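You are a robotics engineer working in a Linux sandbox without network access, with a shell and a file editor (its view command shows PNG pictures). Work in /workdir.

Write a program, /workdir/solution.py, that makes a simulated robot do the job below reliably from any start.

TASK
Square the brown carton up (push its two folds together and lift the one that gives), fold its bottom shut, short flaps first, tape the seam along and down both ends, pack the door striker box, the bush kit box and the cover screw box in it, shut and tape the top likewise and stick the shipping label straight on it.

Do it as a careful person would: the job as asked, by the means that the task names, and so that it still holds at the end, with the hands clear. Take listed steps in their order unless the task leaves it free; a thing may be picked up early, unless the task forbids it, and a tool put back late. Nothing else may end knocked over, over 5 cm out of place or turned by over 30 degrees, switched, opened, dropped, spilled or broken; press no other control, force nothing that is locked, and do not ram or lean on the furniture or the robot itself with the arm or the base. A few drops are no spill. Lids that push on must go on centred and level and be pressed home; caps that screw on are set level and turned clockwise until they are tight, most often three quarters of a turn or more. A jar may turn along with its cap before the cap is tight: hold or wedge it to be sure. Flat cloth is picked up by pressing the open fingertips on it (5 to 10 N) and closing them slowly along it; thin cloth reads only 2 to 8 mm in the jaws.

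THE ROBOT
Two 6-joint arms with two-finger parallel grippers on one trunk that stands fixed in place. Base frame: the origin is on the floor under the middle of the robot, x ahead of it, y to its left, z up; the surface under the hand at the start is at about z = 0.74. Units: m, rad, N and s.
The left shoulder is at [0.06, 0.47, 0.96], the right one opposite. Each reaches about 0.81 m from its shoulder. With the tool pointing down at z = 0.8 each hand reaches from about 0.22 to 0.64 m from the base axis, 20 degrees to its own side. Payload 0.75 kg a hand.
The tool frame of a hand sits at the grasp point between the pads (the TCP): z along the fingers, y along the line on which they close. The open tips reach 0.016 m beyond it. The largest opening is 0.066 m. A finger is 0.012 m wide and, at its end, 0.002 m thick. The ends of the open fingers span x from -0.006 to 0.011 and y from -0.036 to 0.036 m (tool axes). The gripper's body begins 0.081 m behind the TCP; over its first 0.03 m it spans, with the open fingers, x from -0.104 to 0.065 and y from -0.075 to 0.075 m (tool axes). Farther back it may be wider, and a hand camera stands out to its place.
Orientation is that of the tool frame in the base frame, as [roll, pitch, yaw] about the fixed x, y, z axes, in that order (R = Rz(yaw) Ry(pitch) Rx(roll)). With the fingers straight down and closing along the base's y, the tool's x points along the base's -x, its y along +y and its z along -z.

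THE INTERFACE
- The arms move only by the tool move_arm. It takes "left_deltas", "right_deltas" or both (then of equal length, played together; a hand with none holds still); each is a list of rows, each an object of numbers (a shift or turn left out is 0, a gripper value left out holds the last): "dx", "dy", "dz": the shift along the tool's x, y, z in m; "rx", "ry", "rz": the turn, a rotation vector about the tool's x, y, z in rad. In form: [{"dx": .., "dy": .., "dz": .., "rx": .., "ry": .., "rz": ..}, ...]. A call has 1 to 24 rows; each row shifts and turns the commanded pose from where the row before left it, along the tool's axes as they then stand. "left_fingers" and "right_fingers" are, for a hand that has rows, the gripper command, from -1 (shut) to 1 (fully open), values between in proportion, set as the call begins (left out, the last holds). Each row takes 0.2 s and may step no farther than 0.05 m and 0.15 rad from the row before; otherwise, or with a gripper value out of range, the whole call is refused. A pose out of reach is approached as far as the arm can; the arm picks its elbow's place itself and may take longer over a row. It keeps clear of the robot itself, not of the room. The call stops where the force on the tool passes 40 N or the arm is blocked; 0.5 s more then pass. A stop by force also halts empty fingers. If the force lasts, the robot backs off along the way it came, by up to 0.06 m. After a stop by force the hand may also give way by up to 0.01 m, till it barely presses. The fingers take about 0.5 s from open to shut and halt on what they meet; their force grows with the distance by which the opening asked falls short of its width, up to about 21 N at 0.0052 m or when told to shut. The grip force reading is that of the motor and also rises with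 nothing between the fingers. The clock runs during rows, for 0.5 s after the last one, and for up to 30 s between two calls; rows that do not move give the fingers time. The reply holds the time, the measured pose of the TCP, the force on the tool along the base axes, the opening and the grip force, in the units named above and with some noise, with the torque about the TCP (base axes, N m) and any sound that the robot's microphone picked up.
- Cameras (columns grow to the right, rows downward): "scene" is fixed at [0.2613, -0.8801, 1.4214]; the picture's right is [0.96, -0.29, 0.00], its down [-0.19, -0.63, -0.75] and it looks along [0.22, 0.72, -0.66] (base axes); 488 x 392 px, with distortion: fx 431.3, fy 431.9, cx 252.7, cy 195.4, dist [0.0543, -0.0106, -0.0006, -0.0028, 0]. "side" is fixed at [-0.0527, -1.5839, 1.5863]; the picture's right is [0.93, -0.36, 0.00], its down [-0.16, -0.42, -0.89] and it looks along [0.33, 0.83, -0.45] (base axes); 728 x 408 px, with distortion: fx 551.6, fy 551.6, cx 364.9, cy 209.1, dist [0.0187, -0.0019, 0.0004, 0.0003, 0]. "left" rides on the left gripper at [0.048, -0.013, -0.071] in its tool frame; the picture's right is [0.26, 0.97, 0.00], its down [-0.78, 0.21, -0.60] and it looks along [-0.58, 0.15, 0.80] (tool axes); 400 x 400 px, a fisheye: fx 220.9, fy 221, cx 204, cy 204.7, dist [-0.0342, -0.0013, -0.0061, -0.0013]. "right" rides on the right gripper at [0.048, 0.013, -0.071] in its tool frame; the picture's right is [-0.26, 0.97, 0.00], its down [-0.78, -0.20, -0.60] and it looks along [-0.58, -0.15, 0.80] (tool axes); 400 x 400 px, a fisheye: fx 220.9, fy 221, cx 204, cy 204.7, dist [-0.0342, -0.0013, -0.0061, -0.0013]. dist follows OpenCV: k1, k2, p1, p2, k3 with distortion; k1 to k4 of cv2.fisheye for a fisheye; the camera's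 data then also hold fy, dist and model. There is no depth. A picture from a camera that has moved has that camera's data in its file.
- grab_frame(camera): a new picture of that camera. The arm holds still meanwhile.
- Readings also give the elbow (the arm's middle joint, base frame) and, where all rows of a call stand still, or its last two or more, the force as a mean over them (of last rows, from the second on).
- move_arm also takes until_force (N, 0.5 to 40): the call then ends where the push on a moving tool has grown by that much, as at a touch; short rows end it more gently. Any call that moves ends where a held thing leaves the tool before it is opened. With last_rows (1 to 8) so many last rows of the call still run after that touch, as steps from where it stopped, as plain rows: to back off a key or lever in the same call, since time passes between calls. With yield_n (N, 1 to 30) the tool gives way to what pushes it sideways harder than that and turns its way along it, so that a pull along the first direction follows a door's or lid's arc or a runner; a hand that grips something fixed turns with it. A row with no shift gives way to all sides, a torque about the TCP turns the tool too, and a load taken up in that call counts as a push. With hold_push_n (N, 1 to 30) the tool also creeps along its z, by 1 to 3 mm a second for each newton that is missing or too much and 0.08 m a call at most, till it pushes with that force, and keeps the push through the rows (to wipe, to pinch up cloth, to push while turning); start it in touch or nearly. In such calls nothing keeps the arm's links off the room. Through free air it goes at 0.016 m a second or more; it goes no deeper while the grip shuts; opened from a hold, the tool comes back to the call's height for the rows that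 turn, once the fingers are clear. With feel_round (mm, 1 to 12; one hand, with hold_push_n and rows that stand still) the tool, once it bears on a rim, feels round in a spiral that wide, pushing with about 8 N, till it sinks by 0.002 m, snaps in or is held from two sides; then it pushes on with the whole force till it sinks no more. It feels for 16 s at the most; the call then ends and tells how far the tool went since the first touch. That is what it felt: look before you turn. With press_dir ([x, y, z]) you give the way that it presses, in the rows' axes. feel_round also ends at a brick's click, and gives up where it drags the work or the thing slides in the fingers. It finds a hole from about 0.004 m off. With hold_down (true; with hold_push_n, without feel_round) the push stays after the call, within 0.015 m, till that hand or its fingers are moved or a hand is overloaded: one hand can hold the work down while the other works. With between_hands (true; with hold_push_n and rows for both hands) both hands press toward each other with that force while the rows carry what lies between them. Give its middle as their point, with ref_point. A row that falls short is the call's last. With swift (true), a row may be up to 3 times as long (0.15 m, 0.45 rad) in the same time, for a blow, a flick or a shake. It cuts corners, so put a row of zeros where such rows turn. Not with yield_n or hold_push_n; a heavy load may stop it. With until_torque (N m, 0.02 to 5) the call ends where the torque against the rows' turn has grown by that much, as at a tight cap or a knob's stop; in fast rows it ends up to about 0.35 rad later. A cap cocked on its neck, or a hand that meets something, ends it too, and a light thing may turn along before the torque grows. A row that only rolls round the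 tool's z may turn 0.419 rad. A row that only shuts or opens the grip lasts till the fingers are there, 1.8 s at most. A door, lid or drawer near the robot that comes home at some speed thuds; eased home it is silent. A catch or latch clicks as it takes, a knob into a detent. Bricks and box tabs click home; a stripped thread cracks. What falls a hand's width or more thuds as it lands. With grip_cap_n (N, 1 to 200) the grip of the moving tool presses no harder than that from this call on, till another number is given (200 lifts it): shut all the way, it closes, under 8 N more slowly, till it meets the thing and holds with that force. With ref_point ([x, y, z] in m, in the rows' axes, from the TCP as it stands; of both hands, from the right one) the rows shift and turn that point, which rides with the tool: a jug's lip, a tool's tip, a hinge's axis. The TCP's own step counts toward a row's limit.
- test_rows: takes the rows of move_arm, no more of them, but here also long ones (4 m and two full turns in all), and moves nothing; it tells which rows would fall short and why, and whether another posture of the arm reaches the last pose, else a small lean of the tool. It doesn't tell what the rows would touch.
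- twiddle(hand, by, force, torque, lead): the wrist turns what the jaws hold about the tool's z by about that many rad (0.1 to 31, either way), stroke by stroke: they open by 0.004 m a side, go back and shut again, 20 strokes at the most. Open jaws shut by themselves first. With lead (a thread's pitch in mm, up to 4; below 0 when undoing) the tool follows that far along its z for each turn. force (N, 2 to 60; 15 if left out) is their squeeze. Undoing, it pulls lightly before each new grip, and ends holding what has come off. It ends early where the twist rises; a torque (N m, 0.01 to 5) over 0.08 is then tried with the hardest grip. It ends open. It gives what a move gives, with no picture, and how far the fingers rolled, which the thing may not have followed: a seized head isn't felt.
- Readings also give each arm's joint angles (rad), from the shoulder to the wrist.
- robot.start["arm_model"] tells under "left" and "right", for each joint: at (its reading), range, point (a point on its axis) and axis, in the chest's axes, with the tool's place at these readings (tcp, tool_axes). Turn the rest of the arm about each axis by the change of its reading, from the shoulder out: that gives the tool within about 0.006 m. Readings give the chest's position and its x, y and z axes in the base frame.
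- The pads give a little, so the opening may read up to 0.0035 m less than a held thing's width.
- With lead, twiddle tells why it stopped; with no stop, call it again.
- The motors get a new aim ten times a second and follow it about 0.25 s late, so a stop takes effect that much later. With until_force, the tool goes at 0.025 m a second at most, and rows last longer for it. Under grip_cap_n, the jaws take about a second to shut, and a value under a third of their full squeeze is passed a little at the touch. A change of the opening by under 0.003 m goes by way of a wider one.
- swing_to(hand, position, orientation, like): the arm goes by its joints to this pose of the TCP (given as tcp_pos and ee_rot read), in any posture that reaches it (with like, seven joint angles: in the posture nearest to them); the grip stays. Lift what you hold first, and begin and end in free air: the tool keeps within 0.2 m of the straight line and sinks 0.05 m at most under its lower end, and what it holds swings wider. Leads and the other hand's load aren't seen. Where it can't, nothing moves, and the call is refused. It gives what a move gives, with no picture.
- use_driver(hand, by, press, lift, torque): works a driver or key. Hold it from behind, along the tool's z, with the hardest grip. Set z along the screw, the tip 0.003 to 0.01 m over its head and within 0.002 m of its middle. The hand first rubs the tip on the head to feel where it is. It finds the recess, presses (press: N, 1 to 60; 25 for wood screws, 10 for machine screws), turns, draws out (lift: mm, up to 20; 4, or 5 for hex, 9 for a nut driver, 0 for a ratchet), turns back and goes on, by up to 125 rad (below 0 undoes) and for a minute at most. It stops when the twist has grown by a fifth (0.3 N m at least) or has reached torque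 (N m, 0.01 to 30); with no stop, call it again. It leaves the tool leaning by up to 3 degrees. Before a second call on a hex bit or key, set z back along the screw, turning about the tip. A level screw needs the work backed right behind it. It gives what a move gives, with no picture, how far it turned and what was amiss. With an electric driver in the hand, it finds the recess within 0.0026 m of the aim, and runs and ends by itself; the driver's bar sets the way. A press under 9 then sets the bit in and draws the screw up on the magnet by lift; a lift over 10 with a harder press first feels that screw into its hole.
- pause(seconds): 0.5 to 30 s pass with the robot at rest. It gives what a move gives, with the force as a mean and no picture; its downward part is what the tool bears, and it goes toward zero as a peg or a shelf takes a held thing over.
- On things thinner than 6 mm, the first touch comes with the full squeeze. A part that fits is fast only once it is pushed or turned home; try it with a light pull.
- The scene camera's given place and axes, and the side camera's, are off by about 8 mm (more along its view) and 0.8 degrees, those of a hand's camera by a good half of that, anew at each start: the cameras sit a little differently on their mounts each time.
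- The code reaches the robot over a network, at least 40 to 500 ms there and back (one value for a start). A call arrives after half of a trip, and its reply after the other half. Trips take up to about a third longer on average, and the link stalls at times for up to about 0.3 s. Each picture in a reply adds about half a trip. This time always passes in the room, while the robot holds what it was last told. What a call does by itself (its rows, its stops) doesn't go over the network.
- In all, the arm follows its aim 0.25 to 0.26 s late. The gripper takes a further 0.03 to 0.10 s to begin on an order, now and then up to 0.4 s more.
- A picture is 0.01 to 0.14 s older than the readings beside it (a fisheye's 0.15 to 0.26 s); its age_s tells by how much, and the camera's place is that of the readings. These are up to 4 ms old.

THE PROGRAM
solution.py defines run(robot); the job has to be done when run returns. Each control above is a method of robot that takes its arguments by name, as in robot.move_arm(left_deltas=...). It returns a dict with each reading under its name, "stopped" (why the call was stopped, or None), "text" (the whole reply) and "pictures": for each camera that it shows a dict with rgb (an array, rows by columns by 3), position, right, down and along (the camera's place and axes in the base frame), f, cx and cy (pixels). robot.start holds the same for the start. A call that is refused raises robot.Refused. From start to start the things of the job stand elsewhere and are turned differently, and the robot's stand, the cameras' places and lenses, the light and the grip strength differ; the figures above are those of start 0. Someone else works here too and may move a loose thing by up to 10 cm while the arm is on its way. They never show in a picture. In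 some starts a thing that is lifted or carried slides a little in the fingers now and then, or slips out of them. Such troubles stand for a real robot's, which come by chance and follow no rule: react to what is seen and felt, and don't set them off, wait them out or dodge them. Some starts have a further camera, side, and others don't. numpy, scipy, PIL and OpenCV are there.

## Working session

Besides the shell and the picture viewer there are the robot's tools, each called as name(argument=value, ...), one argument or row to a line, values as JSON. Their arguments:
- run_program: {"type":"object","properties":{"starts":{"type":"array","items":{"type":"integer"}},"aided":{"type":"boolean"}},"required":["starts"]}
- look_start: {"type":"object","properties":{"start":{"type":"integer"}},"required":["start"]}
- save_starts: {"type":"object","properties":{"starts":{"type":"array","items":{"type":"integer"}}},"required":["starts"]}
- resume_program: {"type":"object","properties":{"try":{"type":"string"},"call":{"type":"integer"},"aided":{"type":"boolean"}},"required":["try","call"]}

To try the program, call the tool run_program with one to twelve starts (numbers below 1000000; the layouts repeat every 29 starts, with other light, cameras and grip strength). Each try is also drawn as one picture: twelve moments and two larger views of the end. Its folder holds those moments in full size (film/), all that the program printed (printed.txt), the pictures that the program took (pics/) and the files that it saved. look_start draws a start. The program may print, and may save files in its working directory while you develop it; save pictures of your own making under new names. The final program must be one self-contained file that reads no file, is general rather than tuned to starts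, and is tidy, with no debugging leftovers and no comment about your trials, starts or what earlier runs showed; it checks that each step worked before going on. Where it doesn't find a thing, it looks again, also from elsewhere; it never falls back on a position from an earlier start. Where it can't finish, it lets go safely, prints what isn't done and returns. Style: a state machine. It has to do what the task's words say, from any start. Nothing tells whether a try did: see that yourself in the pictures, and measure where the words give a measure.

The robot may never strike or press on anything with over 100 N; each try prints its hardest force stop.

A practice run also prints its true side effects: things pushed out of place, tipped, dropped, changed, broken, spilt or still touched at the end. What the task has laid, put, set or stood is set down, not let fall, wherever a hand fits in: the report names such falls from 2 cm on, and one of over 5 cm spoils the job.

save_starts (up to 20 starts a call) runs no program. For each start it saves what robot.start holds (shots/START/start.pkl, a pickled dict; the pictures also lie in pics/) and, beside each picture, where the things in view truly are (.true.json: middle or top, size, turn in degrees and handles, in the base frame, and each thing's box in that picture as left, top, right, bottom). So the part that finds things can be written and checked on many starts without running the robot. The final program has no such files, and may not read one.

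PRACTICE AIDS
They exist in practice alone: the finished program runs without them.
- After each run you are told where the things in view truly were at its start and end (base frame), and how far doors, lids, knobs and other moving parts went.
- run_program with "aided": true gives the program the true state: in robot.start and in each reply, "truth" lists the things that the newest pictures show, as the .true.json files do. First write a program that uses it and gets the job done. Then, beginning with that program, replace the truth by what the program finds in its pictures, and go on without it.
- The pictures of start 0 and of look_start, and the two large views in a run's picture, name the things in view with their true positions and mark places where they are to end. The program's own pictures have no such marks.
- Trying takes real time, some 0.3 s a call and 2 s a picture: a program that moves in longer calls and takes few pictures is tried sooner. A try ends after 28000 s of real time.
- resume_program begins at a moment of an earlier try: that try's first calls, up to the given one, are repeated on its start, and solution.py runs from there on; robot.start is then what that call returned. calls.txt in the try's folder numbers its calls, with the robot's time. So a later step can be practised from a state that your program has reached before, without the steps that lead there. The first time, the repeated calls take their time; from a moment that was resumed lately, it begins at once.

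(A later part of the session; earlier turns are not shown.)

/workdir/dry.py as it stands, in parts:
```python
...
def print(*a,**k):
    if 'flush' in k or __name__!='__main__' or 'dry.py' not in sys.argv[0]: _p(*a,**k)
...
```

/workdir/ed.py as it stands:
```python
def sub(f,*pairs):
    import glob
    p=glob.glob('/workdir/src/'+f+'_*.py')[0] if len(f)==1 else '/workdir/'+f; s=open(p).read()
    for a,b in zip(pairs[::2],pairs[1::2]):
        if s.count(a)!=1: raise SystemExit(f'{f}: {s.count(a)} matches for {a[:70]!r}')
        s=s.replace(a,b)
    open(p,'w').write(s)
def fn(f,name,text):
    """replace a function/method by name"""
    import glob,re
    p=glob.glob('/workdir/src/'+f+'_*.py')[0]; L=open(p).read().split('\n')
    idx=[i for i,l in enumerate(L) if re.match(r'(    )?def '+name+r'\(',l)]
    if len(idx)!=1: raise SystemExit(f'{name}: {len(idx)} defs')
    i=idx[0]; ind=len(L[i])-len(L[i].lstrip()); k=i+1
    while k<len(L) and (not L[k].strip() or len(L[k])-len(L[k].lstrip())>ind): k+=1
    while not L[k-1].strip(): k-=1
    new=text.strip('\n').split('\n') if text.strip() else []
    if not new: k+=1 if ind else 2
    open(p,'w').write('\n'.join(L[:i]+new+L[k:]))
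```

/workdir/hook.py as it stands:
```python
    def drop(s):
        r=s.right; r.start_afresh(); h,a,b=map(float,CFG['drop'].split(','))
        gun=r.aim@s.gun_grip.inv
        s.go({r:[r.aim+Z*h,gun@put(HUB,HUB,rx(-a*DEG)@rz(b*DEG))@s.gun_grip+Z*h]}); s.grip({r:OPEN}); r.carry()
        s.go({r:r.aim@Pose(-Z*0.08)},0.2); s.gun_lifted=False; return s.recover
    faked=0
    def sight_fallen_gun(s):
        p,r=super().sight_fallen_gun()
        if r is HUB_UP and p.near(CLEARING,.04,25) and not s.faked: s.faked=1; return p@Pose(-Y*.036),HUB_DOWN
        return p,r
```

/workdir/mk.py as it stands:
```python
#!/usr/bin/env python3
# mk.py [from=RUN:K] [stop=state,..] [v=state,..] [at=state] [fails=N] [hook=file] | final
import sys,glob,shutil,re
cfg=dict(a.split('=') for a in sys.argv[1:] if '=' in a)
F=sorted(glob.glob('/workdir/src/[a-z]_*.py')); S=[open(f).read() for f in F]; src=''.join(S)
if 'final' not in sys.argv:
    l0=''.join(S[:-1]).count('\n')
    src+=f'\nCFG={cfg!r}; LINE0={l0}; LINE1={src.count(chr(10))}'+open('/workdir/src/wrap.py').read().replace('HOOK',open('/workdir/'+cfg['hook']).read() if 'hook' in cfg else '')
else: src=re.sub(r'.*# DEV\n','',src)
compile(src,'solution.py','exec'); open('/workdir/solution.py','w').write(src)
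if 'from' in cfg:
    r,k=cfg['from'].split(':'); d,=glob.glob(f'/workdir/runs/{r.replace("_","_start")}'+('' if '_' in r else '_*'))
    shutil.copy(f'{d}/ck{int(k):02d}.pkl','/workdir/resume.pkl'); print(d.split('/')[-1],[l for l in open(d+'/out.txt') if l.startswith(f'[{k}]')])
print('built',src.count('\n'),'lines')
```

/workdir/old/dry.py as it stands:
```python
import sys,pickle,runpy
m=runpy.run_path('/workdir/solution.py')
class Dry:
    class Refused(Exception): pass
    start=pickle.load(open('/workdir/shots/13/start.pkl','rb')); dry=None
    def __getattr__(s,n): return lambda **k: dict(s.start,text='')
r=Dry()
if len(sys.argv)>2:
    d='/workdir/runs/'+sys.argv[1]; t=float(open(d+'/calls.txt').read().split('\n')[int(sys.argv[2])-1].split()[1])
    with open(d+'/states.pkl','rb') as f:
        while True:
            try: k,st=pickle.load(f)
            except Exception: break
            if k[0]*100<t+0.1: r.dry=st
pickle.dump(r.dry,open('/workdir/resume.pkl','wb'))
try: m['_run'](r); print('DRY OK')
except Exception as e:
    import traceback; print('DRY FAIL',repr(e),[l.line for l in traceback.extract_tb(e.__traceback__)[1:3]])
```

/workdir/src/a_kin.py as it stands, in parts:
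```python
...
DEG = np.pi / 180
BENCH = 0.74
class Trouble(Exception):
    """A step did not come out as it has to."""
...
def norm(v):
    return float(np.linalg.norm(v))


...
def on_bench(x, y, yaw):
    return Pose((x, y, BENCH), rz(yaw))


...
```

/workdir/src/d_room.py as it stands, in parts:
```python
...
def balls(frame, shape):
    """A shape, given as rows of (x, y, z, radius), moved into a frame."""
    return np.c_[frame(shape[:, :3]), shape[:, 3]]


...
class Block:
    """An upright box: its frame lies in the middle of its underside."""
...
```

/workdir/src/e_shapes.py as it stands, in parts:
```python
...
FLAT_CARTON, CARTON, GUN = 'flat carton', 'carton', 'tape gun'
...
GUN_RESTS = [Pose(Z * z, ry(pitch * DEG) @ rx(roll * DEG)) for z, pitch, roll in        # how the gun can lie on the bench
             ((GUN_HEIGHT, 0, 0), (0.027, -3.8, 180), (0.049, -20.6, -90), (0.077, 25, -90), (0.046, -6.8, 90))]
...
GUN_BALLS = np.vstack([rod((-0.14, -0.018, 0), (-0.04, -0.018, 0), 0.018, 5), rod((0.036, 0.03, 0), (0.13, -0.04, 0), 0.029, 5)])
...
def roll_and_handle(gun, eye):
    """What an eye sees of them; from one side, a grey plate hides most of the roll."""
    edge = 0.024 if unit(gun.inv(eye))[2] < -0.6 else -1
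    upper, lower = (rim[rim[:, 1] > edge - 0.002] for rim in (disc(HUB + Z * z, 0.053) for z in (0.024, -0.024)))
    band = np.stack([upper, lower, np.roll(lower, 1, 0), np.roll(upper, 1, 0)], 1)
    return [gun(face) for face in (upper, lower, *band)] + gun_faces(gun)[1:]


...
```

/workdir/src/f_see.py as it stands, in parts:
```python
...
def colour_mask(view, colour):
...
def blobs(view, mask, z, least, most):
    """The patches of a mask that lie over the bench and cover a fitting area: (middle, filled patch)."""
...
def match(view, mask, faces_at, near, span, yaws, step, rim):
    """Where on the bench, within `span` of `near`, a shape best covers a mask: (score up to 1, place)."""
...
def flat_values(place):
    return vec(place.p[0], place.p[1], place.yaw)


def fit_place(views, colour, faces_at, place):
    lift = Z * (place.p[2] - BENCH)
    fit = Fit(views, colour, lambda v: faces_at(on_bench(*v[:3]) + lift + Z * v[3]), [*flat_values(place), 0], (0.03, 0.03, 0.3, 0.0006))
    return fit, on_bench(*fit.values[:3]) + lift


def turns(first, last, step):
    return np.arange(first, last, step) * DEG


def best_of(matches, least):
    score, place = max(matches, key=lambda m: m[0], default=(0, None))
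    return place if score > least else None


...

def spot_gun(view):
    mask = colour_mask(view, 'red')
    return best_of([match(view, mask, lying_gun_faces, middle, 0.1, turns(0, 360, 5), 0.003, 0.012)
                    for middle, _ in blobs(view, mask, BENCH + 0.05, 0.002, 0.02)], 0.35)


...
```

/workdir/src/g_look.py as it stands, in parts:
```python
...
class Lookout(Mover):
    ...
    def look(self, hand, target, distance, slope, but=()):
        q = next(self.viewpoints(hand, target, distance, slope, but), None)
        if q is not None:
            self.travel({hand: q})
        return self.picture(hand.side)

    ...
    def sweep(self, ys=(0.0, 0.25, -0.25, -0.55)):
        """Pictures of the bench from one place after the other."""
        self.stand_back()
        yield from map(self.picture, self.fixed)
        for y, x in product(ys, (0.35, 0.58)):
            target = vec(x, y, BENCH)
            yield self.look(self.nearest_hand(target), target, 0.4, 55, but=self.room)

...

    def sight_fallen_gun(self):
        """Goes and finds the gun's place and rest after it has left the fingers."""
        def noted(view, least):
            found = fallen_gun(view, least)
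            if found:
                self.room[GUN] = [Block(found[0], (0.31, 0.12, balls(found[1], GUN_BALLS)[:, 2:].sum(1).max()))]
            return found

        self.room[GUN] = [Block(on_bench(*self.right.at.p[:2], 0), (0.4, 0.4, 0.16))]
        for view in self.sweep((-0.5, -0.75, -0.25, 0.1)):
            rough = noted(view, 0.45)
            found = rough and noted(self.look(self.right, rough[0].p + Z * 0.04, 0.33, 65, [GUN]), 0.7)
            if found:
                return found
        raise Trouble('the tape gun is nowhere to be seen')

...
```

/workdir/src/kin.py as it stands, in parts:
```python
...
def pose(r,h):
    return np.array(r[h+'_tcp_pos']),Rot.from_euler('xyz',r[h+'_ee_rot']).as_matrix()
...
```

```bash
cd /workdir && export OMP_NUM_THREADS=1 OPENBLAS_NUM_THREADS=1 && python3 - <<'E'
from ed import *
fn('f','spot_gun','''
def red_spots(view, least):
    return [middle for middle, _ in blobs(view, colour_mask(view, 'red'), BENCH + 0.05, least, 0.02)]


def spot_gun(view):
    return best_of([match(view, colour_mask(view, 'red'), lying_gun_faces, middle, 0.1, turns(0, 360, 5), 0.003, 0.012)
                    for middle in red_spots(view, 0.002)], 0.35)
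''')
fn('f','fallen_gun','''
def fallen_gun(view):
    """The gun's place and rest, however it lies, or None."""
    mask, found = colour_mask(view, 'red') | colour_mask(view, 'orange'), []
    for middle, rest in product(red_spots(view, 0.001), GUN_RESTS):
        def faces(place):
            return roll_and_handle(place @ rest, view.pose.p)

        score, place = match(view, mask, faces, middle, 0.12, turns(0, 360, 5), 0.003, 0.012)
        if score > 0.4:
            fit, place = fit_place([view], 'brown', faces, place)
            print('   fallen', GUN_RESTS.index(rest), round(score, 2), fit.shares.round(2), (flat_values(place) * (1e3, 1e3, 1 / DEG)).round())  # DEV
            found.append((fit.share * min(score / 0.5, 1), (place, rest)))
    return best_of(found, 0.66)
''')
fn('g','sight_fallen_gun','''
    def sight_fallen_gun(self):
        """Goes and finds the gun's place and rest after it has left the fingers."""
        self.room[GUN] = [Block(on_bench(0.5, -0.6, 0), (0.56, 0.7, 0.16))]
        for view in self.sweep((-0.5, -0.75, -0.25, 0.1)):
            for slope, spot in product((70, 50), (p for p in red_spots(view, 0.001) if norm(p - self.right.shoulder) < 0.72)):
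                found = fallen_gun(self.look(self.right, spot, 0.38, slope, [GUN]))
                if found:
                    self.room[GUN] = [Block(found[0], (0.31, 0.12, balls(found[1], GUN_BALLS)[:, 2:].sum(1).max()))]
                    return found
        raise Trouble('the tape gun is nowhere to be seen')
''')
E
./mk.py from=086_38:16 stop=turn_over fails=0 hook=hook.py at=drop skip=0 drop=0.06,35,0
```

```text
086_start38 ['[16] trouble #289\n']
built 2536 lines
```

resume_program(
  try="086_start38",
  call=289,
  aided=true,
)

```text
start 38: the program ran to its end; ended at 569 s after 52 calls; force stops 0; side effects: sp carton back bottom is still touched; picture: runs/094_start38/film.png
truly, at the start (base frame, m): door striker box middle [0.343, 0.218, 0.761], turned 108.0 degrees; brown carton inside top [0.358, -0.144, 0.818], turned -85.0 degrees; bush kit box middle [0.407, 0.068, 0.758], turned 161.0 degrees; cover screw box middle [0.487, 0.19, 0.755], turned -140.0 degrees; shipping label middle [0.575, 0.057, 0.815], turned -123.0 degrees; brown carton back wall middle [0.416, -0.29, 0.751], turned to 178.0 degrees (shut 90.0, open 0.0); brown carton back top flap middle [0.504, -0.282, 0.751], turned to 0.0 degrees (shut 90.0, open 0.0); brown carton right wall middle [0.419, -0.325, 0.744], turned to 2.0 degrees (shut 90.0, open 0.0); brown carton back bottom flap middle [0.327, -0.297, 0.751], turned to 0.0 degrees (shut 90.0, open 0.0); brown carton left wall middle [0.399, -0.105, 0.748], turned to 2.0 degrees (shut 90.0, open 0.0); brown carton front top flap middle [0.491, -0.132, 0.742], turned to 0.0 degrees (shut 90.0, open 0.0); brown carton right top flap middle [0.503, -0.317, 0.744], turned to -0.0 degrees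 (shut 90.0, open 0.0); brown carton left top flap middle [0.484, -0.098, 0.748], turned to 0.0 degrees (shut 90.0, open 0.0); brown carton front bottom flap middle [0.314, -0.148, 0.742], turned to 0.0 degrees (shut 90.0, open 0.0); brown carton right bottom flap middle [0.334, -0.332, 0.744], turned to -0.0 degrees (shut 90.0, open 0.0); brown carton left bottom flap middle [0.315, -0.113, 0.748], turned to 0.0 degrees (shut 90.0, open 0.0)
truly, at the end (base frame, m): brown carton middle [0.31, -0.133, 0.866], turned -59.0 degrees; door striker box middle [0.343, 0.218, 0.761], turned 108.0 degrees; brown carton inside top [0.376, -0.093, 0.911], turned -59.0 degrees; bush kit box middle [0.442, 0.299, 0.758], turned -89.0 degrees; cover screw box middle [0.487, 0.19, 0.755], turned -140.0 degrees; shipping label middle [0.575, 0.057, 0.815], turned -123.0 degrees; brown carton back bottom flap middle [0.412, -0.078, 0.917], turned to 90.2 degrees (shut 90.0, open 0.0); brown carton left bottom flap middle [0.338, -0.033, 0.913], turned to 89.9 degrees (shut 90.0, open 0.0); brown carton back wall middle [0.444, -0.058, 0.866], turned to 92.2 degrees (shut 90.0, open 0.0); brown carton front bottom flap middle [0.343, -0.113, 0.917], turned to 89.9 degrees (shut 90.0, open 0.0); brown carton left wall middle [0.32, 0.0, 0.866], turned to 87.8 degrees (shut 90.0, open 0.0); brown carton right bottom flap middle [0.416, -0.158, 0.913], turned to 89.9 degrees (shut 90.0, open 0.0); brown carton back top flap middle [0.445, -0.058, 0.778], turned to -0.3 degrees (shut 90.0, open 0.0); red tape gun middle [0.455, -0.535, 0.767], turned 47.0 degrees; brown carton right wall middle [0.435, -0.191, 0.866], turned to 87.8 degrees (shut 90.0, open 0.0); brown carton left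 top flap middle [0.32, 0.0, 0.782], turned to 0.0 degrees (shut 90.0, open 0.0)
truly, parts that move: brown carton back wall turns from 90 (shut) to 0 (open) degrees: 178 at the start, 92.1 to 178 on the way, 92.2 at the end; brown carton back top flap turns from 90 (shut) to 0 (open) degrees: 0 at the start, -0.5 to 0 on the way, -0.3 at the end; brown carton right wall turns from 90 (shut) to 0 (open) degrees: 2 at the start, 2 to 87.9 on the way, 87.8 at the end; brown carton back bottom flap turns from 90 (shut) to 0 (open) degrees: 0 at the start, 0 to 90.3 on the way, 90.2 at the end; brown carton left wall turns from 90 (shut) to 0 (open) degrees: 2 at the start, 2 to 87.9 on the way, 87.8 at the end; brown carton front top flap turns from 90 (shut) to 0 (open) degrees: 0 at the start, 0 to 1.3 on the way, 1.2 at the end; brown carton right top flap turns from 90 (shut) to 0 (open) degrees: -0 at the start, -0 to -0 on the way, -0 at the end; brown carton left top flap turns from 90 (shut) to 0 (open) degrees: 0 at the start, 0 to 0 on the way, 0 at the end
```

```bash
cd /workdir && cut -c1-130 runs/094_start38/out.txt | grep -v 'fallen.*\[0\.[0-5]' | grep -v ' T yaw' | uniq -f3 | tail -14
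```

```text
[17] recover #292 t481 r8
[18] right_gun #296 t485 r13
   fallen 3 0.65 [0.89] [ 502. -449.   73.]
[19] right_gun #310 t513 r51
   fallen 0 0.68 [0.82] [ 463. -573.   60.]
[20] right_gun #322 t536 r78
   fallen 0 0.79 [0.9] [ 418. -522.   45.]
   fallen 0 0.76 [0.91] [ 418. -522.   45.]
  #333 L701 r(346,-619,765)e(36,39,123)F(0,0,-3)g0.0 stopped in row 12 (right hand): the held thing left the tool; the commanded p
right_gun: a move was stopped: stopped in row 12 (right hand): the held thing left the tool; the commanded pose is now the measure
   at Trouble [('right_gun', 701), ('go', -1132)]
[21] trouble #339
[22] recover #339 t568 r121
END t568 r122 left: 7
```

```bash
cd /workdir && ./mk.py from=086_38:16 stop=turn_over fails=3 hook=hook.py at=drop skip=0 drop=0.06,35,0
```

```text
086_start38 ['[16] trouble #289\n']
built 2536 lines
```

resume_program(
  try="086_start38",
  call=289,
  aided=true,
)

```text
start 38: the program ran to its end; ended at 640 s after 90 calls; force stops 0; side effects: none; picture: runs/095_start38/film.png
truly, at the start (base frame, m): door striker box middle [0.343, 0.218, 0.761], turned 108.0 degrees; brown carton inside top [0.358, -0.144, 0.818], turned -85.0 degrees; bush kit box middle [0.407, 0.068, 0.758], turned 161.0 degrees; cover screw box middle [0.487, 0.19, 0.755], turned -140.0 degrees; shipping label middle [0.575, 0.057, 0.815], turned -123.0 degrees; brown carton back wall middle [0.416, -0.29, 0.751], turned to 178.0 degrees (shut 90.0, open 0.0); brown carton back top flap middle [0.504, -0.282, 0.751], turned to 0.0 degrees (shut 90.0, open 0.0); brown carton right wall middle [0.419, -0.325, 0.744], turned to 2.0 degrees (shut 90.0, open 0.0); brown carton back bottom flap middle [0.327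, -0.297, 0.751], turned to 0.0 degrees (shut 90.0, open 0.0); brown carton left wall middle [0.399, -0.105, 0.748], turned to 2.0 degrees (shut 90.0, open 0.0); brown carton front top flap middle [0.491, -0.132, 0.742], turned to 0.0 degrees (shut 90.0, open 0.0); brown carton right top flap middle [0.503, -0.317, 0.744], turned to -0.0 degrees (shut 90.0, open 0.0); brown carton left top flap middle [0.484, -0.098, 0.748], turned to 0.0 degrees (shut 90.0, open 0.0); brown carton front bottom flap middle [0.314, -0.148, 0.742], turned to 0.0 degrees (shut 90.0, open 0.0); brown carton right bottom flap middle [0.334, -0.332, 0.744], turned to -0.0 degrees (shut 90.0, open 0.0); brown carton left bottom flap middle [0.315, -0.113, 0.748], turned to 0.0 degrees (shut 90.0, open 0.0)
truly, at the end (base frame, m): brown carton middle [0.31, -0.133, 0.866], turned -59.0 degrees; door striker box middle [0.343, 0.218, 0.761], turned 108.0 degrees; brown carton inside top [0.376, -0.093, 0.911], turned -59.0 degrees; bush kit box middle [0.442, 0.299, 0.758], turned -89.0 degrees; cover screw box middle [0.487, 0.19, 0.755], turned -140.0 degrees; shipping label middle [0.575, 0.057, 0.815], turned -123.0 degrees; brown carton right wall middle [0.435, -0.191, 0.866], turned to 87.8 degrees (shut 90.0, open 0.0); brown carton left bottom flap middle [0.338, -0.033, 0.913], turned to 89.7 degrees (shut 90.0, open 0.0); brown carton left wall middle [0.32, 0.0, 0.866], turned to 87.8 degrees (shut 90.0, open 0.0); brown carton right bottom flap middle [0.416, -0.158, 0.913], turned to 89.7 degrees (shut 90.0, open 0.0); brown carton right top flap middle [0.435, -0.192, 0.782], turned to -0.0 degrees (shut 90.0, open 0.0); brown carton front bottom flap middle [0.343, -0.113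, 0.917], turned to 89.8 degrees (shut 90.0, open 0.0); brown carton back bottom flap middle [0.412, -0.078, 0.917], turned to 89.8 degrees (shut 90.0, open 0.0); brown carton left top flap middle [0.32, 0.0, 0.782], turned to 0.0 degrees (shut 90.0, open 0.0); brown carton back wall middle [0.444, -0.058, 0.866], turned to 92.2 degrees (shut 90.0, open 0.0); brown carton back top flap middle [0.445, -0.058, 0.778], turned to -0.3 degrees (shut 90.0, open 0.0)
truly, parts that move: brown carton back wall turns from 90 (shut) to 0 (open) degrees: 178 at the start, 92.1 to 178 on the way, 92.2 at the end; brown carton back top flap turns from 90 (shut) to 0 (open) degrees: 0 at the start, -0.5 to 0 on the way, -0.3 at the end; brown carton right wall turns from 90 (shut) to 0 (open) degrees: 2 at the start, 2 to 87.9 on the way, 87.8 at the end; brown carton back bottom flap turns from 90 (shut) to 0 (open) degrees: 0 at the start, 0 to 90.3 on the way, 89.8 at the end; brown carton left wall turns from 90 (shut) to 0 (open) degrees: 2 at the start, 2 to 87.9 on the way, 87.8 at the end; brown carton front top flap turns from 90 (shut) to 0 (open) degrees: 0 at the start, 0 to 1.3 on the way, 1.1 at the end; brown carton right top flap turns from 90 (shut) to 0 (open) degrees: -0 at the start, -0 to -0 on the way, -0 at the end; brown carton left top flap turns from 90 (shut) to 0 (open) degrees: 0 at the start, 0 to 0 on the way, 0 at the end
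```

```bash
cd /workdir && cut -c1-130 runs/095_start38/out.txt | grep -v 'fallen.*\[0\.[0-5]' | grep -v ' T yaw' | uniq -f3 | tail -20
```

```text
[19] right_gun #310 t514 r46
   fallen 0 0.7 [0.79] [ 465. -576.   55.]
   fallen 0 0.7 [0.83] [ 465. -576.   55.]
[20] right_gun #322 t537 r76
   fallen 0 0.79 [0.88] [ 419. -521.   45.]
   fallen 0 0.76 [0.9] [ 419. -521.   45.]
  #333 L701 r(347,-618,765)e(34,38,119)F(-2,0,-3)g0.0 stopped in row 13 (right hand): the held thing left the tool; the commanded 
right_gun: a move was stopped: stopped in row 13 (right hand): the held thing left the tool; the commanded pose is now the measure
   at Trouble [('right_gun', 701), ('go', -1132)]
[21] trouble #339
[22] recover #339 t569 r117
[23] right_gun #343 t574 r123
   fallen 1 0.57 [0.68] [ 447. -543.   49.]
[24] right_gun #357 t611 r168
   fallen 0 0.76 [0.85] [ 430. -512.   50.]
   fallen 0 0.72 [0.87] [ 430. -512.   50.]
[25] check_tape #362 t620 r178
   contrast 59 59 57 56 56 56 57 58 58 58 59 59 59 59 58 57 56 57 57 57 58 39 37 35 58 56 56
[26] turn_over #377 t640 r195
END t640 r197 left: 6
```

```bash
cd /workdir && export OMP_NUM_THREADS=1 OPENBLAS_NUM_THREADS=1 && python3 - <<'E'
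from ed import *
sub('f',"best_of(found, 0.66)","best_of(found, 0.6)")
E
cat moved.py; for r in 077 083 086; do ./moved.py $r; done 2>&1 | cut -c1-170 | head -40
```

```text
#!/usr/bin/env python3
# moved.py RUN: first jump of each thing's true place (state, call)
import pickle,numpy as np,glob,sys
for d in sorted(glob.glob('/workdir/runs/%s_*'%sys.argv[1])):
    L=pickle.load(open(d+'/log.pkl','rb')); P={}; done=set(); o=[]
    for e in L:
        for t in e['truth'] or []:
            n=t['name']
            if n in done or not(n.endswith('box') or n in('brown carton','red tape gun','label feeder')): continue
            p=np.array(t['centre'])
            if n in P and np.linalg.norm(p-P[n])>.015: done.add(n); o.append('%s:%s#%d:%d'%(n.split()[0],e['state'][:9],e['n'],1e3*np.linalg.norm(p-P[n])))
            P[n]=p
    print(d.split('start')[1],*o)
13 door:make_room#84:174 bush:make_room#91:36 brown:make_room#115:15
29 door:make_room#88:204 bush:make_room#102:63 cover:make_room#120:115 brown:square_up#128:18 red:tape_seam#272:760
30 cover:make_room#88:51 door:make_room#102:220 brown:make_room#122:40 bush:make_room#122:280
33 brown:make_room#90:26 door:make_room#90:77 red:tape_seam#246:597 bush:pack#324:176 cover:pack#339:63
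34 door:make_room#92:131 bush:make_room#107:216 brown:make_room#127:20
36 bush:make_room#85:191 door:make_room#99:90 cover:make_room#122:257 brown:square_up#141:74 red:tape_seam#272:596
38 bush:make_room#92:213 brown:set_at_st#129:173 red:tape_seam#226:682
45 door:make_room#89:265 bush:make_room#104:236 brown:make_room#119:42
49 bush:make_room#84:191
51 door:make_room#87:186 cover:make_room#101:213 bush:make_room#108:34 brown:set_at_st#155:189 red:tape_seam#265:708
54 brown:make_room#94:51 door:make_room#94:233 red:tape_seam#232:697 bush:pack#312:139 cover:pack#340:322
56 door:make_room#86:236 bush:make_room#103:310
13 door:make_room#84:190 bush:make_room#95:60 brown:make_room#120:15 red:take_gun#236:94 cover:pack#387:98
30 cover:make_room#89:24 door:make_room#103:240 brown:make_room#122:33 bush:make_room#122:257 red:take_gun#239:88
34 door:make_room#94:132 bush:make_room#109:213 brown:make_room#131:38 red:take_gun#254:94 cover:pack#410:204
36 bush:make_room#85:190 door:make_room#99:91 cover:make_room#124:258 brown:square_up#145:91 red:take_gun#260:148
38 bush:make_room#94:233 brown:set_at_st#131:170 red:take_gun#213:94 door:pack#374:279 cover:pack#428:220
44 door:make_room#91:280 cover:make_room#105:218 bush:make_room#121:226 brown:square_up#150:38 red:take_gun#263:101
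45 cover:make_room#91:44 door:make_room#106:290 bush:make_room#122:237 brown:make_room#142:49 red:take_gun#306:32
46 bush:make_room#88:89 brown:make_room#112:40 cover:make_room#112:98 red:take_gun#264:191 door:pack#425:439
49 bush:make_room#87:193 brown:make_room#110:97 door:make_room#110:46 red:take_gun#231:156 cover:pack#394:323
51 door:make_room#118:204 cover:make_room#133:212 bush:make_room#143:79 brown:set_at_st#238:189 red:take_gun#323:100
55 door:make_room#88:58 cover:make_room#102:116 bush:make_room#111:43
56 door:make_room#87:256 bush:make_room#102:310 brown:make_room#123:36
31 cover:make_room#88:161 bush:make_room#103:258 brown:make_room#124:63 door:make_room#124:214 red:take_gun#250:135
32 cover:make_room#118:338 bush:make_room#139:258 brown:square_up#147:56 red:take_gun#261:139
35 door:make_room#95:227 brown:square_up#103:32 red:take_gun#213:85
36 bush:make_room#85:191 door:make_room#99:89 cover:make_room#124:256 brown:square_up#132:101 red:take_gun#248:155
38 bush:make_room#94:233 brown:set_at_st#129:172 red:take_gun#211:94
44 door:make_room#91:279 cover:make_room#105:216 bush:make_room#121:230 brown:square_up#150:36 red:take_gun#265:100
45 cover:make_room#89:43 door:make_room#104:294 bush:make_room#119:236 brown:make_room#139:96 red:take_gun#287:29
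46 bush:make_room#88:90 brown:make_room#113:68 cover:make_room#113:99 red:take_gun#252:195
49 bush:make_room#87:192 brown:make_room#110:114 door:make_room#110:48 red:take_gun#234:161
51 door:make_room#87:205 cover:make_room#101:213 bush:make_room#111:70 brown:set_at_st#158:19
55 door:make_room#88:57 cover:make_room#102:117 bush:make_room#112:69 brown:set_at_st#177:187 red:take_gun#262:94
56 door:make_room#87:256 bush:make_room#104:309 brown:make_room#125:59 red:take_gun#259:95
```

```bash
cd /workdir && cat > moved.py <<'E'
#!/usr/bin/env python3
# moved.py RUN: things that moved between survey and their first handling
import re,glob,sys,numpy as np
for r in sys.argv[1:]:
  for d in sorted(glob.glob('/workdir/runs/%s_*'%r)):
    P={}; o=[]; st=''
    for l in open(d+'/out.txt'):
        if l[0]=='[': st=l.split()[1]
        m=re.match(r'  #(\d+) measure (.*) (True|False) \((-?\d+),(-?\d+)\)',l)
        if m:
            n=m[2]; p=np.array([int(m[4]),int(m[5])]); P.setdefault(n,[]).append(p)
            if len(P[n])==2 and np.linalg.norm(p-P[n][0])>8 and n!='flat carton' or m[3]=='False': o.append('%s:%s#%s:%d%s'%(n.split()[0],st[:9],m[1],np.linalg.norm(p-P[n][0]),m[3][0]))
    if o: print(d.split('/')[-1],*o[:6])
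E
./moved.py 077 083 086
```

```text
077_start33 cover:pack#339:64T
077_start34 flat:make_room#154:49F flat:make_room#163:144F flat:make_room#173:144F flat:recover#194:144F flat:recover#204:144F
077_start45 flat:make_room#156:58F flat:make_room#258:80F
083_start13 cover:pack#387:99T
083_start46 door:pack#405:0F
086_start38 tape:take_gun#304:121F tape:take_gun#307:121F tape:take_gun#312:105F tape:take_gun#317:105F tape:take_gun#337:105F tape:take_gun#340:105F
```

```bash
cd /workdir && export OMP_NUM_THREADS=1 OPENBLAS_NUM_THREADS=1 && timeout 300 python3 dry.py 8 10 2>&1 | tail -3; ./mk.py fails=5 limit=2700
```

```text
8 OK park-lb, push-f-lr(100,12) t923 p85 cpu18
10 OK park-lb, push-f-lr(28,5) t913 p85 cpu14
built 2526 lines
```

run_program(
  starts=[66,68,69,70,72,76,77,79,81,82,83,86],
  aided=true,
)

```text
start 66: the program ran to its end; ended at 1459 s after 858 calls; force stops 0; side effects: none; picture: runs/096_start66/film.png
truly, at the start (base frame, m): brown carton middle [0.509, -0.057, 0.742], turned -77.0 degrees; door striker box middle [0.582, 0.35, 0.761], turned 81.0 degrees; brown carton inside top [0.466, -0.067, 0.818], turned -77.0 degrees; bush kit box middle [0.426, 0.19, 0.758], turned -130.0 degrees; cover screw box middle [0.318, 0.214, 0.755], turned -20.0 degrees; shipping label middle [0.635, 0.176, 0.815], turned -67.0 degrees; brown carton left bottom flap middle [0.418, -0.042, 0.748], turned to 0.0 degrees (shut 90.0, open 0.0); brown carton front bottom flap middle [0.423, -0.077, 0.742], turned to 0.0 degrees (shut 90.0, open 0.0); brown carton back bottom flap middle [0.457, -0.223, 0.751], turned to 0.0 degrees (shut 90.0, open 0.0); brown carton left wall middle [0.501, -0.023, 0.748], turned to 2.0 degrees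 (shut 90.0, open 0.0); brown carton back wall middle [0.543, -0.203, 0.751], turned to 178.0 degrees (shut 90.0, open 0.0); brown carton left top flap middle [0.584, -0.004, 0.748], turned to 0.0 degrees (shut 90.0, open 0.0); brown carton front top flap middle [0.596, -0.037, 0.742], turned to 0.0 degrees (shut 90.0, open 0.0); brown carton back top flap middle [0.63, -0.183, 0.751], turned to 0.0 degrees (shut 90.0, open 0.0); label feeder middle [0.665, 0.189, 0.777], turned -67.0 degrees; red tape gun middle [0.484, -0.416, 0.769], turned 10.0 degrees
truly, at the end (base frame, m): brown carton middle [0.429, -0.046, 0.792], turned -57.0 degrees; door striker box middle [0.406, -0.139, 0.768], turned -148.0 degrees; bush kit box middle [0.355, -0.025, 0.765], turned -146.0 degrees; cover screw box middle [0.391, -0.073, 0.758], turned 33.0 degrees; shipping label middle [0.398, -0.067, 0.845], turned -148.0 degrees
truly, parts that move: brown carton left bottom flap turns from 90 (shut) to 0 (open) degrees: 0 at the start, 0 to 126.8 on the way, 89.7 at the end; brown carton front bottom flap turns from 90 (shut) to 0 (open) degrees: 0 at the start, -0.8 to 90.3 on the way, 90 at the end; brown carton back bottom flap turns from 90 (shut) to 0 (open) degrees: 0 at the start, -0.6 to 90.3 on the way, 90 at the end; brown carton left wall turns from 90 (shut) to 0 (open) degrees: 2 at the start, 2 to 129.8 on the way, 87.7 at the end; brown carton back wall turns from 90 (shut) to 0 (open) degrees: 178 at the start, 50.2 to 178 on the way, 92.3 at the end; brown carton left top flap turns from 90 (shut) to 0 (open) degrees: 0 at the start, 0 to 124.2 on the way, 90 at the end; brown carton front top flap turns from 90 (shut) to 0 (open) degrees: 0 at the start,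 -0.6 to 90.3 on the way, 90.3 at the end; brown carton back top flap turns from 90 (shut) to 0 (open) degrees: 0 at the start, -0.8 to 90.3 on the way, 89.8 at the end

start 68: the program ran to its end; ended at 1227 s after 762 calls; force stops 0; side effects: none; picture: runs/096_start68/film.png
truly, at the start (base frame, m): brown carton middle [0.377, -0.143, 0.742], turned -95.0 degrees; door striker box middle [0.345, 0.22, 0.761], turned -132.0 degrees; brown carton inside top [0.333, -0.139, 0.818], turned -95.0 degrees; bush kit box middle [0.414, 0.053, 0.758], turned 33.0 degrees; cover screw box middle [0.561, 0.041, 0.755], turned -4.0 degrees; shipping label middle [0.648, 0.117, 0.815], turned -89.0 degrees; brown carton left wall middle [0.38, -0.108, 0.748], turned to 2.0 degrees (shut 90.0, open 0.0); brown carton left top flap middle [0.465, -0.115, 0.748], turned to 0.0 degrees (shut 90.0, open 0.0); brown carton front top flap middle [0.466, -0.15, 0.742], turned to 0.0 degrees (shut 90.0, open 0.0); brown carton left bottom flap middle [0.295, -0.101, 0.748], turned to 0.0 degrees (shut 90.0, open 0.0); brown carton front bottom flap middle [0.289, -0.136, 0.742], turned to 0.0 degrees (shut 90.0, open 0.0); brown carton back wall middle [0.365, -0.292, 0.751], turned to 178.0 degrees (shut 90.0, open 0.0); brown carton back top flap middle [0.453, -0.3, 0.751], turned to 0.0 degrees (shut 90.0, open 0.0); brown carton back bottom flap middle [0.276, -0.285, 0.751], turned to 0.0 degrees (shut 90.0, open 0.0); brown carton right wall middle [0.362, -0.328, 0.744], turned to 2.0 degrees (shut 90.0, open 0.0); brown carton right top flap middle [0.447, -0.335, 0.744], turned to -0.0 degrees (shut 90.0, open 0.0)
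truly, at the end (base frame, m): brown carton middle [0.433, -0.05, 0.792], turned -59.0 degrees; shipping label middle [0.401, -0.068, 0.845], turned -150.0 degrees; brown carton right top flap middle [0.406, -0.156, 0.839], turned to 90.0 degrees (shut 90.0, open 0.0); brown carton back top flap middle [0.337, -0.114, 0.844], turned to 89.2 degrees (shut 90.0, open 0.0); brown carton back wall middle [0.304, -0.134, 0.792], turned to 91.8 degrees (shut 90.0, open 0.0); brown carton right wall middle [0.426, -0.188, 0.792], turned to 88.2 degrees (shut 90.0, open 0.0); brown carton front top flap middle [0.4, -0.07, 0.843], turned to 90.3 degrees (shut 90.0, open 0.0); red tape gun middle [0.481, -0.518, 0.769], turned 10.0 degrees
truly, parts that move: brown carton left wall turns from 90 (shut) to 0 (open) degrees: 2 at the start, 2 to 129.1 on the way, 88.2 at the end; brown carton left top flap turns from 90 (shut) to 0 (open) degrees: 0 at the start, 0 to 123.8 on the way, 89.9 at the end; brown carton front top flap turns from 90 (shut) to 0 (open) degrees: 0 at the start, -0.2 to 90.3 on the way, 90.3 at the end; brown carton left bottom flap turns from 90 (shut) to 0 (open) degrees: 0 at the start, 0 to 126.8 on the way, 89.7 at the end; brown carton front bottom flap turns from 90 (shut) to 0 (open) degrees: 0 at the start, -0.7 to 90.3 on the way, 90 at the end; brown carton back wall turns from 90 (shut) to 0 (open) degrees: 178 at the start, 50.9 to 178 on the way, 91.8 at the end; brown carton back top flap turns from 90 (shut) to 0 (open) degrees: 0 at the start, -1.2 to 90.3 on the way, 89.2 at the end; brown carton back bottom flap turns from 90 (shut) to 0 (open) degrees: 0 at the start, 0 to 90.3 on the way, 90 at the end

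start 69: the program ran to its end; ended at 1091 s after 651 calls; force stops 0; side effects: none; picture: runs/096_start69/film.png
truly, at the start (base frame, m): brown carton middle [0.409, -0.079, 0.742], turned -70.0 degrees; door striker box middle [0.31, 0.185, 0.761], turned 47.0 degrees; brown carton inside top [0.367, -0.094, 0.818], turned -70.0 degrees; bush kit box middle [0.455, 0.248, 0.758], turned 18.0 degrees; cover screw box middle [0.507, 0.339, 0.755], turned -70.0 degrees; shipping label middle [0.615, 0.209, 0.815], turned -101.0 degrees; brown carton left bottom flap middle [0.317, -0.075, 0.748], turned to 0.0 degrees (shut 90.0, open 0.0); brown carton front bottom flap middle [0.325, -0.109, 0.742], turned to 0.0 degrees (shut 90.0, open 0.0); brown carton left wall middle [0.396, -0.046, 0.748], turned to 2.0 degrees (shut 90.0, open 0.0); brown carton left top flap middle [0.476, -0.016, 0.748], turned to 0.0 degrees (shut 90.0, open 0.0); brown carton back bottom flap middle [0.378, -0.25, 0.751], turned to 0.0 degrees (shut 90.0, open 0.0); brown carton front top flap middle [0.492, -0.048, 0.742], turned to 0.0 degrees (shut 90.0, open 0.0); brown carton back wall middle [0.461, -0.219, 0.751], turned to 178.0 degrees (shut 90.0, open 0.0); brown carton right bottom flap middle [0.393, -0.282, 0.744], turned to -0.0 degrees (shut 90.0, open 0.0); brown carton right wall middle [0.473, -0.252, 0.744], turned to 2.0 degrees (shut 90.0, open 0.0); brown carton back top flap middle [0.544, -0.188, 0.751], turned to 0.0 degrees (shut 90.0, open 0.0)
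truly, at the end (base frame, m): brown carton middle [0.433, -0.042, 0.792], turned -56.0 degrees; door striker box middle [0.42, -0.131, 0.768], turned 36.0 degrees; brown carton inside top [0.369, -0.085, 0.748], turned -56.0 degrees; bush kit box middle [0.36, -0.018, 0.765], turned 36.0 degrees; cover screw box middle [0.395, -0.067, 0.758], turned -145.0 degrees; shipping label middle [0.4, -0.062, 0.845], turned -148.0 degrees; brown carton right top flap middle [0.411, -0.149, 0.839], turned to 90.0 degrees (shut 90.0, open 0.0); brown carton back top flap middle [0.34, -0.111, 0.843], turned to 89.8 degrees (shut 90.0, open 0.0); brown carton back wall middle [0.308, -0.132, 0.792], turned to 92.0 degrees (shut 90.0, open 0.0); brown carton right wall middle [0.433, -0.18, 0.792], turned to 88.0 degrees (shut 90.0, open 0.0); red tape gun middle [0.485, -0.418, 0.769], turned 10.0 degrees; brown carton front top flap middle [0.401, -0.063, 0.843], turned to 90.3 degrees (shut 90.0, open 0.0)
truly, parts that move: brown carton left bottom flap turns from 90 (shut) to 0 (open) degrees: 0 at the start, 0 to 126.7 on the way, 89.7 at the end; brown carton front bottom flap turns from 90 (shut) to 0 (open) degrees: 0 at the start, -0.2 to 90.3 on the way, 90 at the end; brown carton left wall turns from 90 (shut) to 0 (open) degrees: 2 at the start, 2 to 129.2 on the way, 88 at the end; brown carton left top flap turns from 90 (shut) to 0 (open) degrees: 0 at the start, 0 to 125.8 on the way, 90 at the end; brown carton back bottom flap turns from 90 (shut) to 0 (open) degrees: 0 at the start, -0.3 to 90.3 on the way, 90 at the end; brown carton front top flap turns from 90 (shut) to 0 (open) degrees: 0 at the start, -0.1 to 90.3 on the way, 90.3 at the end; brown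 carton back wall turns from 90 (shut) to 0 (open) degrees: 178 at the start, 50.8 to 178 on the way, 92 at the end; brown carton right bottom flap turns from 90 (shut) to 0 (open) degrees: -0 at the start, -0 to 127 on the way, 89.7 at the end

start 70: the program ran to its end; ended at 455 s after 313 calls; force stops 0; side effects: none; picture: runs/096_start70/film.png
truly, at the start (base frame, m): door striker box middle [0.48, 0.009, 0.761], turned -90.0 degrees; brown carton inside top [0.406, -0.22, 0.818], turned -90.0 degrees; bush kit box middle [0.619, 0.137, 0.758], turned 177.0 degrees; cover screw box middle [0.379, 0.147, 0.755], turned 135.0 degrees; shipping label middle [0.59, 0.011, 0.815], turned -96.0 degrees; brown carton back bottom flap middle [0.361, -0.37, 0.751], turned to 0.0 degrees (shut 90.0, open 0.0); brown carton back wall middle [0.45, -0.37, 0.751], turned to 178.0 degrees (shut 90.0, open 0.0); brown carton right bottom flap middle [0.365, -0.405, 0.744], turned to -0.0 degrees (shut 90.0, open 0.0); brown carton right wall middle [0.45, -0.406, 0.744], turned to 2.0 degrees (shut 90.0, open 0.0); brown carton back top flap middle [0.539, -0.371, 0.751], turned to 0.0 degrees (shut 90.0, open 0.0); brown carton front bottom flap middle [0.362, -0.22, 0.742], turned to 0.0 degrees (shut 90.0, open 0.0); brown carton left bottom flap middle [0.366, -0.185, 0.748], turned to 0.0 degrees (shut 90.0, open 0.0); brown carton left wall middle [0.451, -0.185, 0.748], turned to 2.0 degrees (shut 90.0, open 0.0); brown carton right top flap middle [0.535, -0.406, 0.744], turned to -0.0 degrees (shut 90.0, open 0.0); brown carton front top flap middle [0.54, -0.221, 0.742], turned to 0.0 degrees (shut 90.0, open 0.0); brown carton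 left top flap middle [0.536, -0.186, 0.748], turned to 0.0 degrees (shut 90.0, open 0.0)
truly, at the end (base frame, m): brown carton middle [0.451, -0.221, 0.742], turned -90.0 degrees; door striker box middle [0.48, 0.009, 0.761], turned -90.0 degrees; brown carton inside top [0.406, -0.22, 0.818], turned -90.0 degrees; bush kit box middle [0.619, 0.137, 0.758], turned 177.0 degrees; cover screw box middle [0.35, 0.215, 0.755], turned -90.0 degrees; shipping label middle [0.59, 0.011, 0.815], turned -96.0 degrees; brown carton back bottom flap middle [0.361, -0.37, 0.751], turned to 0.0 degrees (shut 90.0, open 0.0); brown carton right bottom flap middle [0.365, -0.405, 0.744], turned to -0.0 degrees (shut 90.0, open 0.0); brown carton back wall middle [0.45, -0.37, 0.751], turned to 178.0 degrees (shut 90.0, open 0.0); brown carton right wall middle [0.45, -0.406, 0.744], turned to 2.0 degrees (shut 90.0, open 0.0); brown carton front bottom flap middle [0.362, -0.22, 0.742], turned to 0.0 degrees (shut 90.0, open 0.0); brown carton left bottom flap middle [0.366, -0.185, 0.748], turned to 0.0 degrees (shut 90.0, open 0.0)
truly, parts that move: brown carton back bottom flap turns from 90 (shut) to 0 (open) degrees: 0 at the start, 0 to 0 on the way, 0 at the end; brown carton back wall turns from 90 (shut) to 0 (open) degrees: 178 at the start, 178 to 178 on the way, 178 at the end; brown carton right bottom flap turns from 90 (shut) to 0 (open) degrees: -0 at the start, -0 to -0 on the way, -0 at the end; brown carton right wall turns from 90 (shut) to 0 (open) degrees: 2 at the start, 2 to 2 on the way, 2 at the end; brown carton back top flap turns from 90 (shut) to 0 (open) degrees: 0 at the start, 0 to 0 on the way, 0 at the end; brown carton front bottom flap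 turns from 90 (shut) to 0 (open) degrees: 0 at the start, 0 to 0 on the way, 0 at the end; brown carton left bottom flap turns from 90 (shut) to 0 (open) degrees: 0 at the start, 0 to 0 on the way, 0 at the end; brown carton left wall turns from 90 (shut) to 0 (open) degrees: 2 at the start, 2 to 2 on the way, 2 at the end

start 72: the program ran to its end; ended at 1630 s after 960 calls; force stops 0; side effects: none; picture: runs/096_start72/film.png
truly, at the start (base frame, m): door striker box middle [0.343, 0.171, 0.761], turned -30.0 degrees; brown carton inside top [0.517, -0.124, 0.818], turned -153.0 degrees; bush kit box middle [0.353, -0.011, 0.758], turned 25.0 degrees; cover screw box middle [0.479, 0.179, 0.755], turned 134.0 degrees; shipping label middle [0.614, 0.166, 0.815], turned -54.0 degrees; brown carton back bottom flap middle [0.363, -0.152, 0.751], turned to 0.0 degrees (shut 90.0, open 0.0); brown carton right bottom flap middle [0.334, -0.171, 0.744], turned to -0.0 degrees (shut 90.0, open 0.0); brown carton back wall middle [0.403, -0.231, 0.751], turned to 178.0 degrees (shut 90.0, open 0.0); brown carton right wall middle [0.372, -0.247, 0.744], turned to 2.0 degrees (shut 90.0, open 0.0); brown carton front bottom flap middle [0.498, -0.085, 0.742], turned to 0.0 degrees (shut 90.0, open 0.0); brown carton left bottom flap middle [0.531, -0.072, 0.748], turned to 0.0 degrees (shut 90.0, open 0.0); brown carton back top flap middle [0.443, -0.311, 0.751], turned to 0.0 degrees (shut 90.0, open 0.0); brown carton right top flap middle [0.41, -0.323, 0.744], turned to -0.0 degrees (shut 90.0, open 0.0); brown carton left wall middle [0.569, -0.148, 0.748], turned to 2.0 degrees (shut 90.0, open 0.0); brown carton front top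 flap middle [0.577, -0.244, 0.742], turned to 0.0 degrees (shut 90.0, open 0.0); label feeder middle [0.64, 0.186, 0.777], turned -54.0 degrees
truly, at the end (base frame, m): brown carton middle [0.451, -0.041, 0.792], turned -59.0 degrees; door striker box middle [0.426, -0.135, 0.768], turned 31.0 degrees; bush kit box middle [0.379, -0.016, 0.765], turned -147.0 degrees; cover screw box middle [0.416, -0.064, 0.758], turned 30.0 degrees; shipping label middle [0.418, -0.062, 0.845], turned -152.0 degrees
truly, parts that move: brown carton back bottom flap turns from 90 (shut) to 0 (open) degrees: 0 at the start, -0.1 to 90.3 on the way, 89.7 at the end; brown carton right bottom flap turns from 90 (shut) to 0 (open) degrees: -0 at the start, -0 to 127.2 on the way, 89.7 at the end; brown carton back wall turns from 90 (shut) to 0 (open) degrees: 178 at the start, 49.5 to 178 on the way, 92 at the end; brown carton right wall turns from 90 (shut) to 0 (open) degrees: 2 at the start, 2 to 130.5 on the way, 88 at the end; brown carton front bottom flap turns from 90 (shut) to 0 (open) degrees: 0 at the start, 0 to 90.3 on the way, 89.7 at the end; brown carton left bottom flap turns from 90 (shut) to 0 (open) degrees: 0 at the start, 0 to 126.9 on the way, 89.7 at the end; brown carton back top flap turns from 90 (shut) to 0 (open) degrees: 0 at the start, -0.8 to 90.3 on the way, 89.8 at the end; brown carton right top flap turns from 90 (shut) to 0 (open) degrees: -0 at the start, -0 to 126.8 on the way, 90 at the end

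start 76: the program ran to its end; ended at 1146 s after 731 calls; force stops 0; side effects: sp carton back top is still touched; sp carton front top is still touched; sp gun is still touched; bush kit box was let fall 2 cm into its place; picture: runs/096_start76/film.png
truly, at the start (base frame, m): brown carton middle [0.393, -0.068, 0.742], turned -86.0 degrees; door striker box middle [0.352, 0.178, 0.761], turned -72.0 degrees; brown carton inside top [0.348, -0.072, 0.818], turned -86.0 degrees; bush kit box middle [0.536, 0.183, 0.758], turned 117.0 degrees; cover screw box middle [0.32, 0.33, 0.755], turned -131.0 degrees; shipping label middle [0.656, 0.194, 0.815], turned -73.0 degrees; brown carton left bottom flap middle [0.305, -0.04, 0.748], turned to 0.0 degrees (shut 90.0, open 0.0); brown carton left wall middle [0.39, -0.033, 0.748], turned to 2.0 degrees (shut 90.0, open 0.0); brown carton front bottom flap middle [0.304, -0.075, 0.742], turned to 0.0 degrees (shut 90.0, open 0.0); brown carton left top flap middle [0.475, -0.027, 0.748], turned to 0.0 degrees (shut 90.0, open 0.0); brown carton front top flap middle [0.481, -0.062, 0.742], turned to 0.0 degrees (shut 90.0, open 0.0); brown carton back wall middle [0.404, -0.218, 0.751], turned to 178.0 degrees (shut 90.0, open 0.0); brown carton back bottom flap middle [0.315, -0.224, 0.751], turned to 0.0 degrees (shut 90.0, open 0.0); brown carton right bottom flap middle [0.322, -0.259, 0.744], turned to -0.0 degrees (shut 90.0, open 0.0); brown carton right wall middle [0.406, -0.253, 0.744], turned to 2.0 degrees (shut 90.0, open 0.0); brown carton back top flap middle [0.492, -0.211, 0.751], turned to 0.0 degrees (shut 90.0, open 0.0)
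truly, at the end (base frame, m): brown carton middle [0.443, -0.05, 0.792], turned -59.0 degrees; shipping label middle [0.656, 0.194, 0.815], turned -73.0 degrees; brown carton left top flap middle [0.341, -0.028, 0.839], turned to 90.0 degrees (shut 90.0, open 0.0); brown carton left wall middle [0.321, 0.005, 0.792], turned to 88.0 degrees (shut 90.0, open 0.0); red tape gun middle [0.506, -0.511, 0.817], turned 71.0 degrees; brown carton front top flap middle [0.41, -0.07, 0.843], turned to 90.3 degrees (shut 90.0, open 0.0); brown carton back top flap middle [0.346, -0.113, 0.843], turned to 90.3 degrees (shut 90.0, open 0.0); brown carton back wall middle [0.313, -0.133, 0.792], turned to 92.0 degrees (shut 90.0, open 0.0); brown carton right wall middle [0.435, -0.188, 0.792], turned to 88.0 degrees (shut 90.0, open 0.0); label feeder middle [0.687, 0.203, 0.777], turned -73.0 degrees
truly, parts that move: brown carton left bottom flap turns from 90 (shut) to 0 (open) degrees: 0 at the start, 0 to 127.2 on the way, 89.7 at the end; brown carton left wall turns from 90 (shut) to 0 (open) degrees: 2 at the start, 2 to 129.4 on the way, 88 at the end; brown carton front bottom flap turns from 90 (shut) to 0 (open) degrees: 0 at the start, 0 to 90.3 on the way, 90 at the end; brown carton left top flap turns from 90 (shut) to 0 (open) degrees: 0 at the start, 0 to 125 on the way, 90 at the end; brown carton front top flap turns from 90 (shut) to 0 (open) degrees: 0 at the start, -0.6 to 90.3 on the way, 90.3 at the end; brown carton back wall turns from 90 (shut) to 0 (open) degrees: 178 at the start, 50.6 to 178 on the way, 92 at the end; brown carton back bottom flap turns from 90 (shut) to 0 (open) degrees: 0 at the start, 0 to 90.3 on the way, 90 at the end; brown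 carton right bottom flap turns from 90 (shut) to 0 (open) degrees: -0 at the start, -0 to 125.4 on the way, 89.7 at the end

start 77: the program ran to its end; ended at 1314 s after 885 calls; force stops 1, the hardest at 40 N; side effects: none; picture: runs/096_start77/film.png
truly, at the start (base frame, m): brown carton middle [0.429, -0.118, 0.742], turned -88.0 degrees; door striker box middle [0.332, 0.176, 0.761], turned 156.0 degrees; brown carton inside top [0.385, -0.119, 0.818], turned -88.0 degrees; bush kit box middle [0.423, 0.07, 0.758], turned -123.0 degrees; cover screw box middle [0.444, 0.168, 0.755], turned -129.0 degrees; shipping label middle [0.575, 0.259, 0.815], turned -96.0 degrees; brown carton front bottom flap middle [0.34, -0.121, 0.742], turned to 0.0 degrees (shut 90.0, open 0.0); brown carton left bottom flap middle [0.343, -0.086, 0.748], turned to 0.0 degrees (shut 90.0, open 0.0); brown carton left wall middle [0.428, -0.082, 0.748], turned to 2.0 degrees (shut 90.0, open 0.0); brown carton back bottom flap middle [0.346, -0.271, 0.751], turned to 0.0 degrees (shut 90.0, open 0.0); brown carton back wall middle [0.435, -0.267, 0.751], turned to 178.0 degrees (shut 90.0, open 0.0); brown carton front top flap middle [0.518, -0.114, 0.742], turned to 0.0 degrees (shut 90.0, open 0.0); brown carton left top flap middle [0.513, -0.079, 0.748], turned to 0.0 degrees (shut 90.0, open 0.0); brown carton back top flap middle [0.523, -0.264, 0.751], turned to 0.0 degrees (shut 90.0, open 0.0); red tape gun middle [0.484, -0.466, 0.769], turned 10.0 degrees; label feeder middle [0.608, 0.255, 0.777], turned -96.0 degrees
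truly, at the end (base frame, m): brown carton middle [0.463, 0.157, 0.792], turned -82.0 degrees; door striker box middle [0.414, 0.067, 0.768], turned 6.0 degrees; bush kit box middle [0.564, 0.107, 0.758], turned -44.0 degrees; shipping label middle [0.575, 0.259, 0.815], turned -96.0 degrees
truly, parts that move: brown carton front bottom flap turns from 90 (shut) to 0 (open) degrees: 0 at the start, 0 to 90.3 on the way, 90 at the end; brown carton left bottom flap turns from 90 (shut) to 0 (open) degrees: 0 at the start, 0 to 127.1 on the way, 89.7 at the end; brown carton left wall turns from 90 (shut) to 0 (open) degrees: 2 at the start, 2 to 129 on the way, 87.8 at the end; brown carton back bottom flap turns from 90 (shut) to 0 (open) degrees: 0 at the start, -0.1 to 90.3 on the way, 90 at the end; brown carton back wall turns from 90 (shut) to 0 (open) degrees: 178 at the start, 51 to 178 on the way, 92.2 at the end; brown carton front top flap turns from 90 (shut) to 0 (open) degrees: 0 at the start, -1.1 to 1.8 on the way, -0.6 at the end; brown carton left top flap turns from 90 (shut) to 0 (open) degrees: 0 at the start, 0 to 121.4 on the way, 65.6 at the end; brown carton back top flap turns from 90 (shut) to 0 (open) degrees: 0 at the start, -1 to 2.3 on the way, 1.1 at the end

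start 79: the program ran to its end; ended at 774 s after 413 calls; force stops 0; side effects: none; picture: runs/096_start79/film.png
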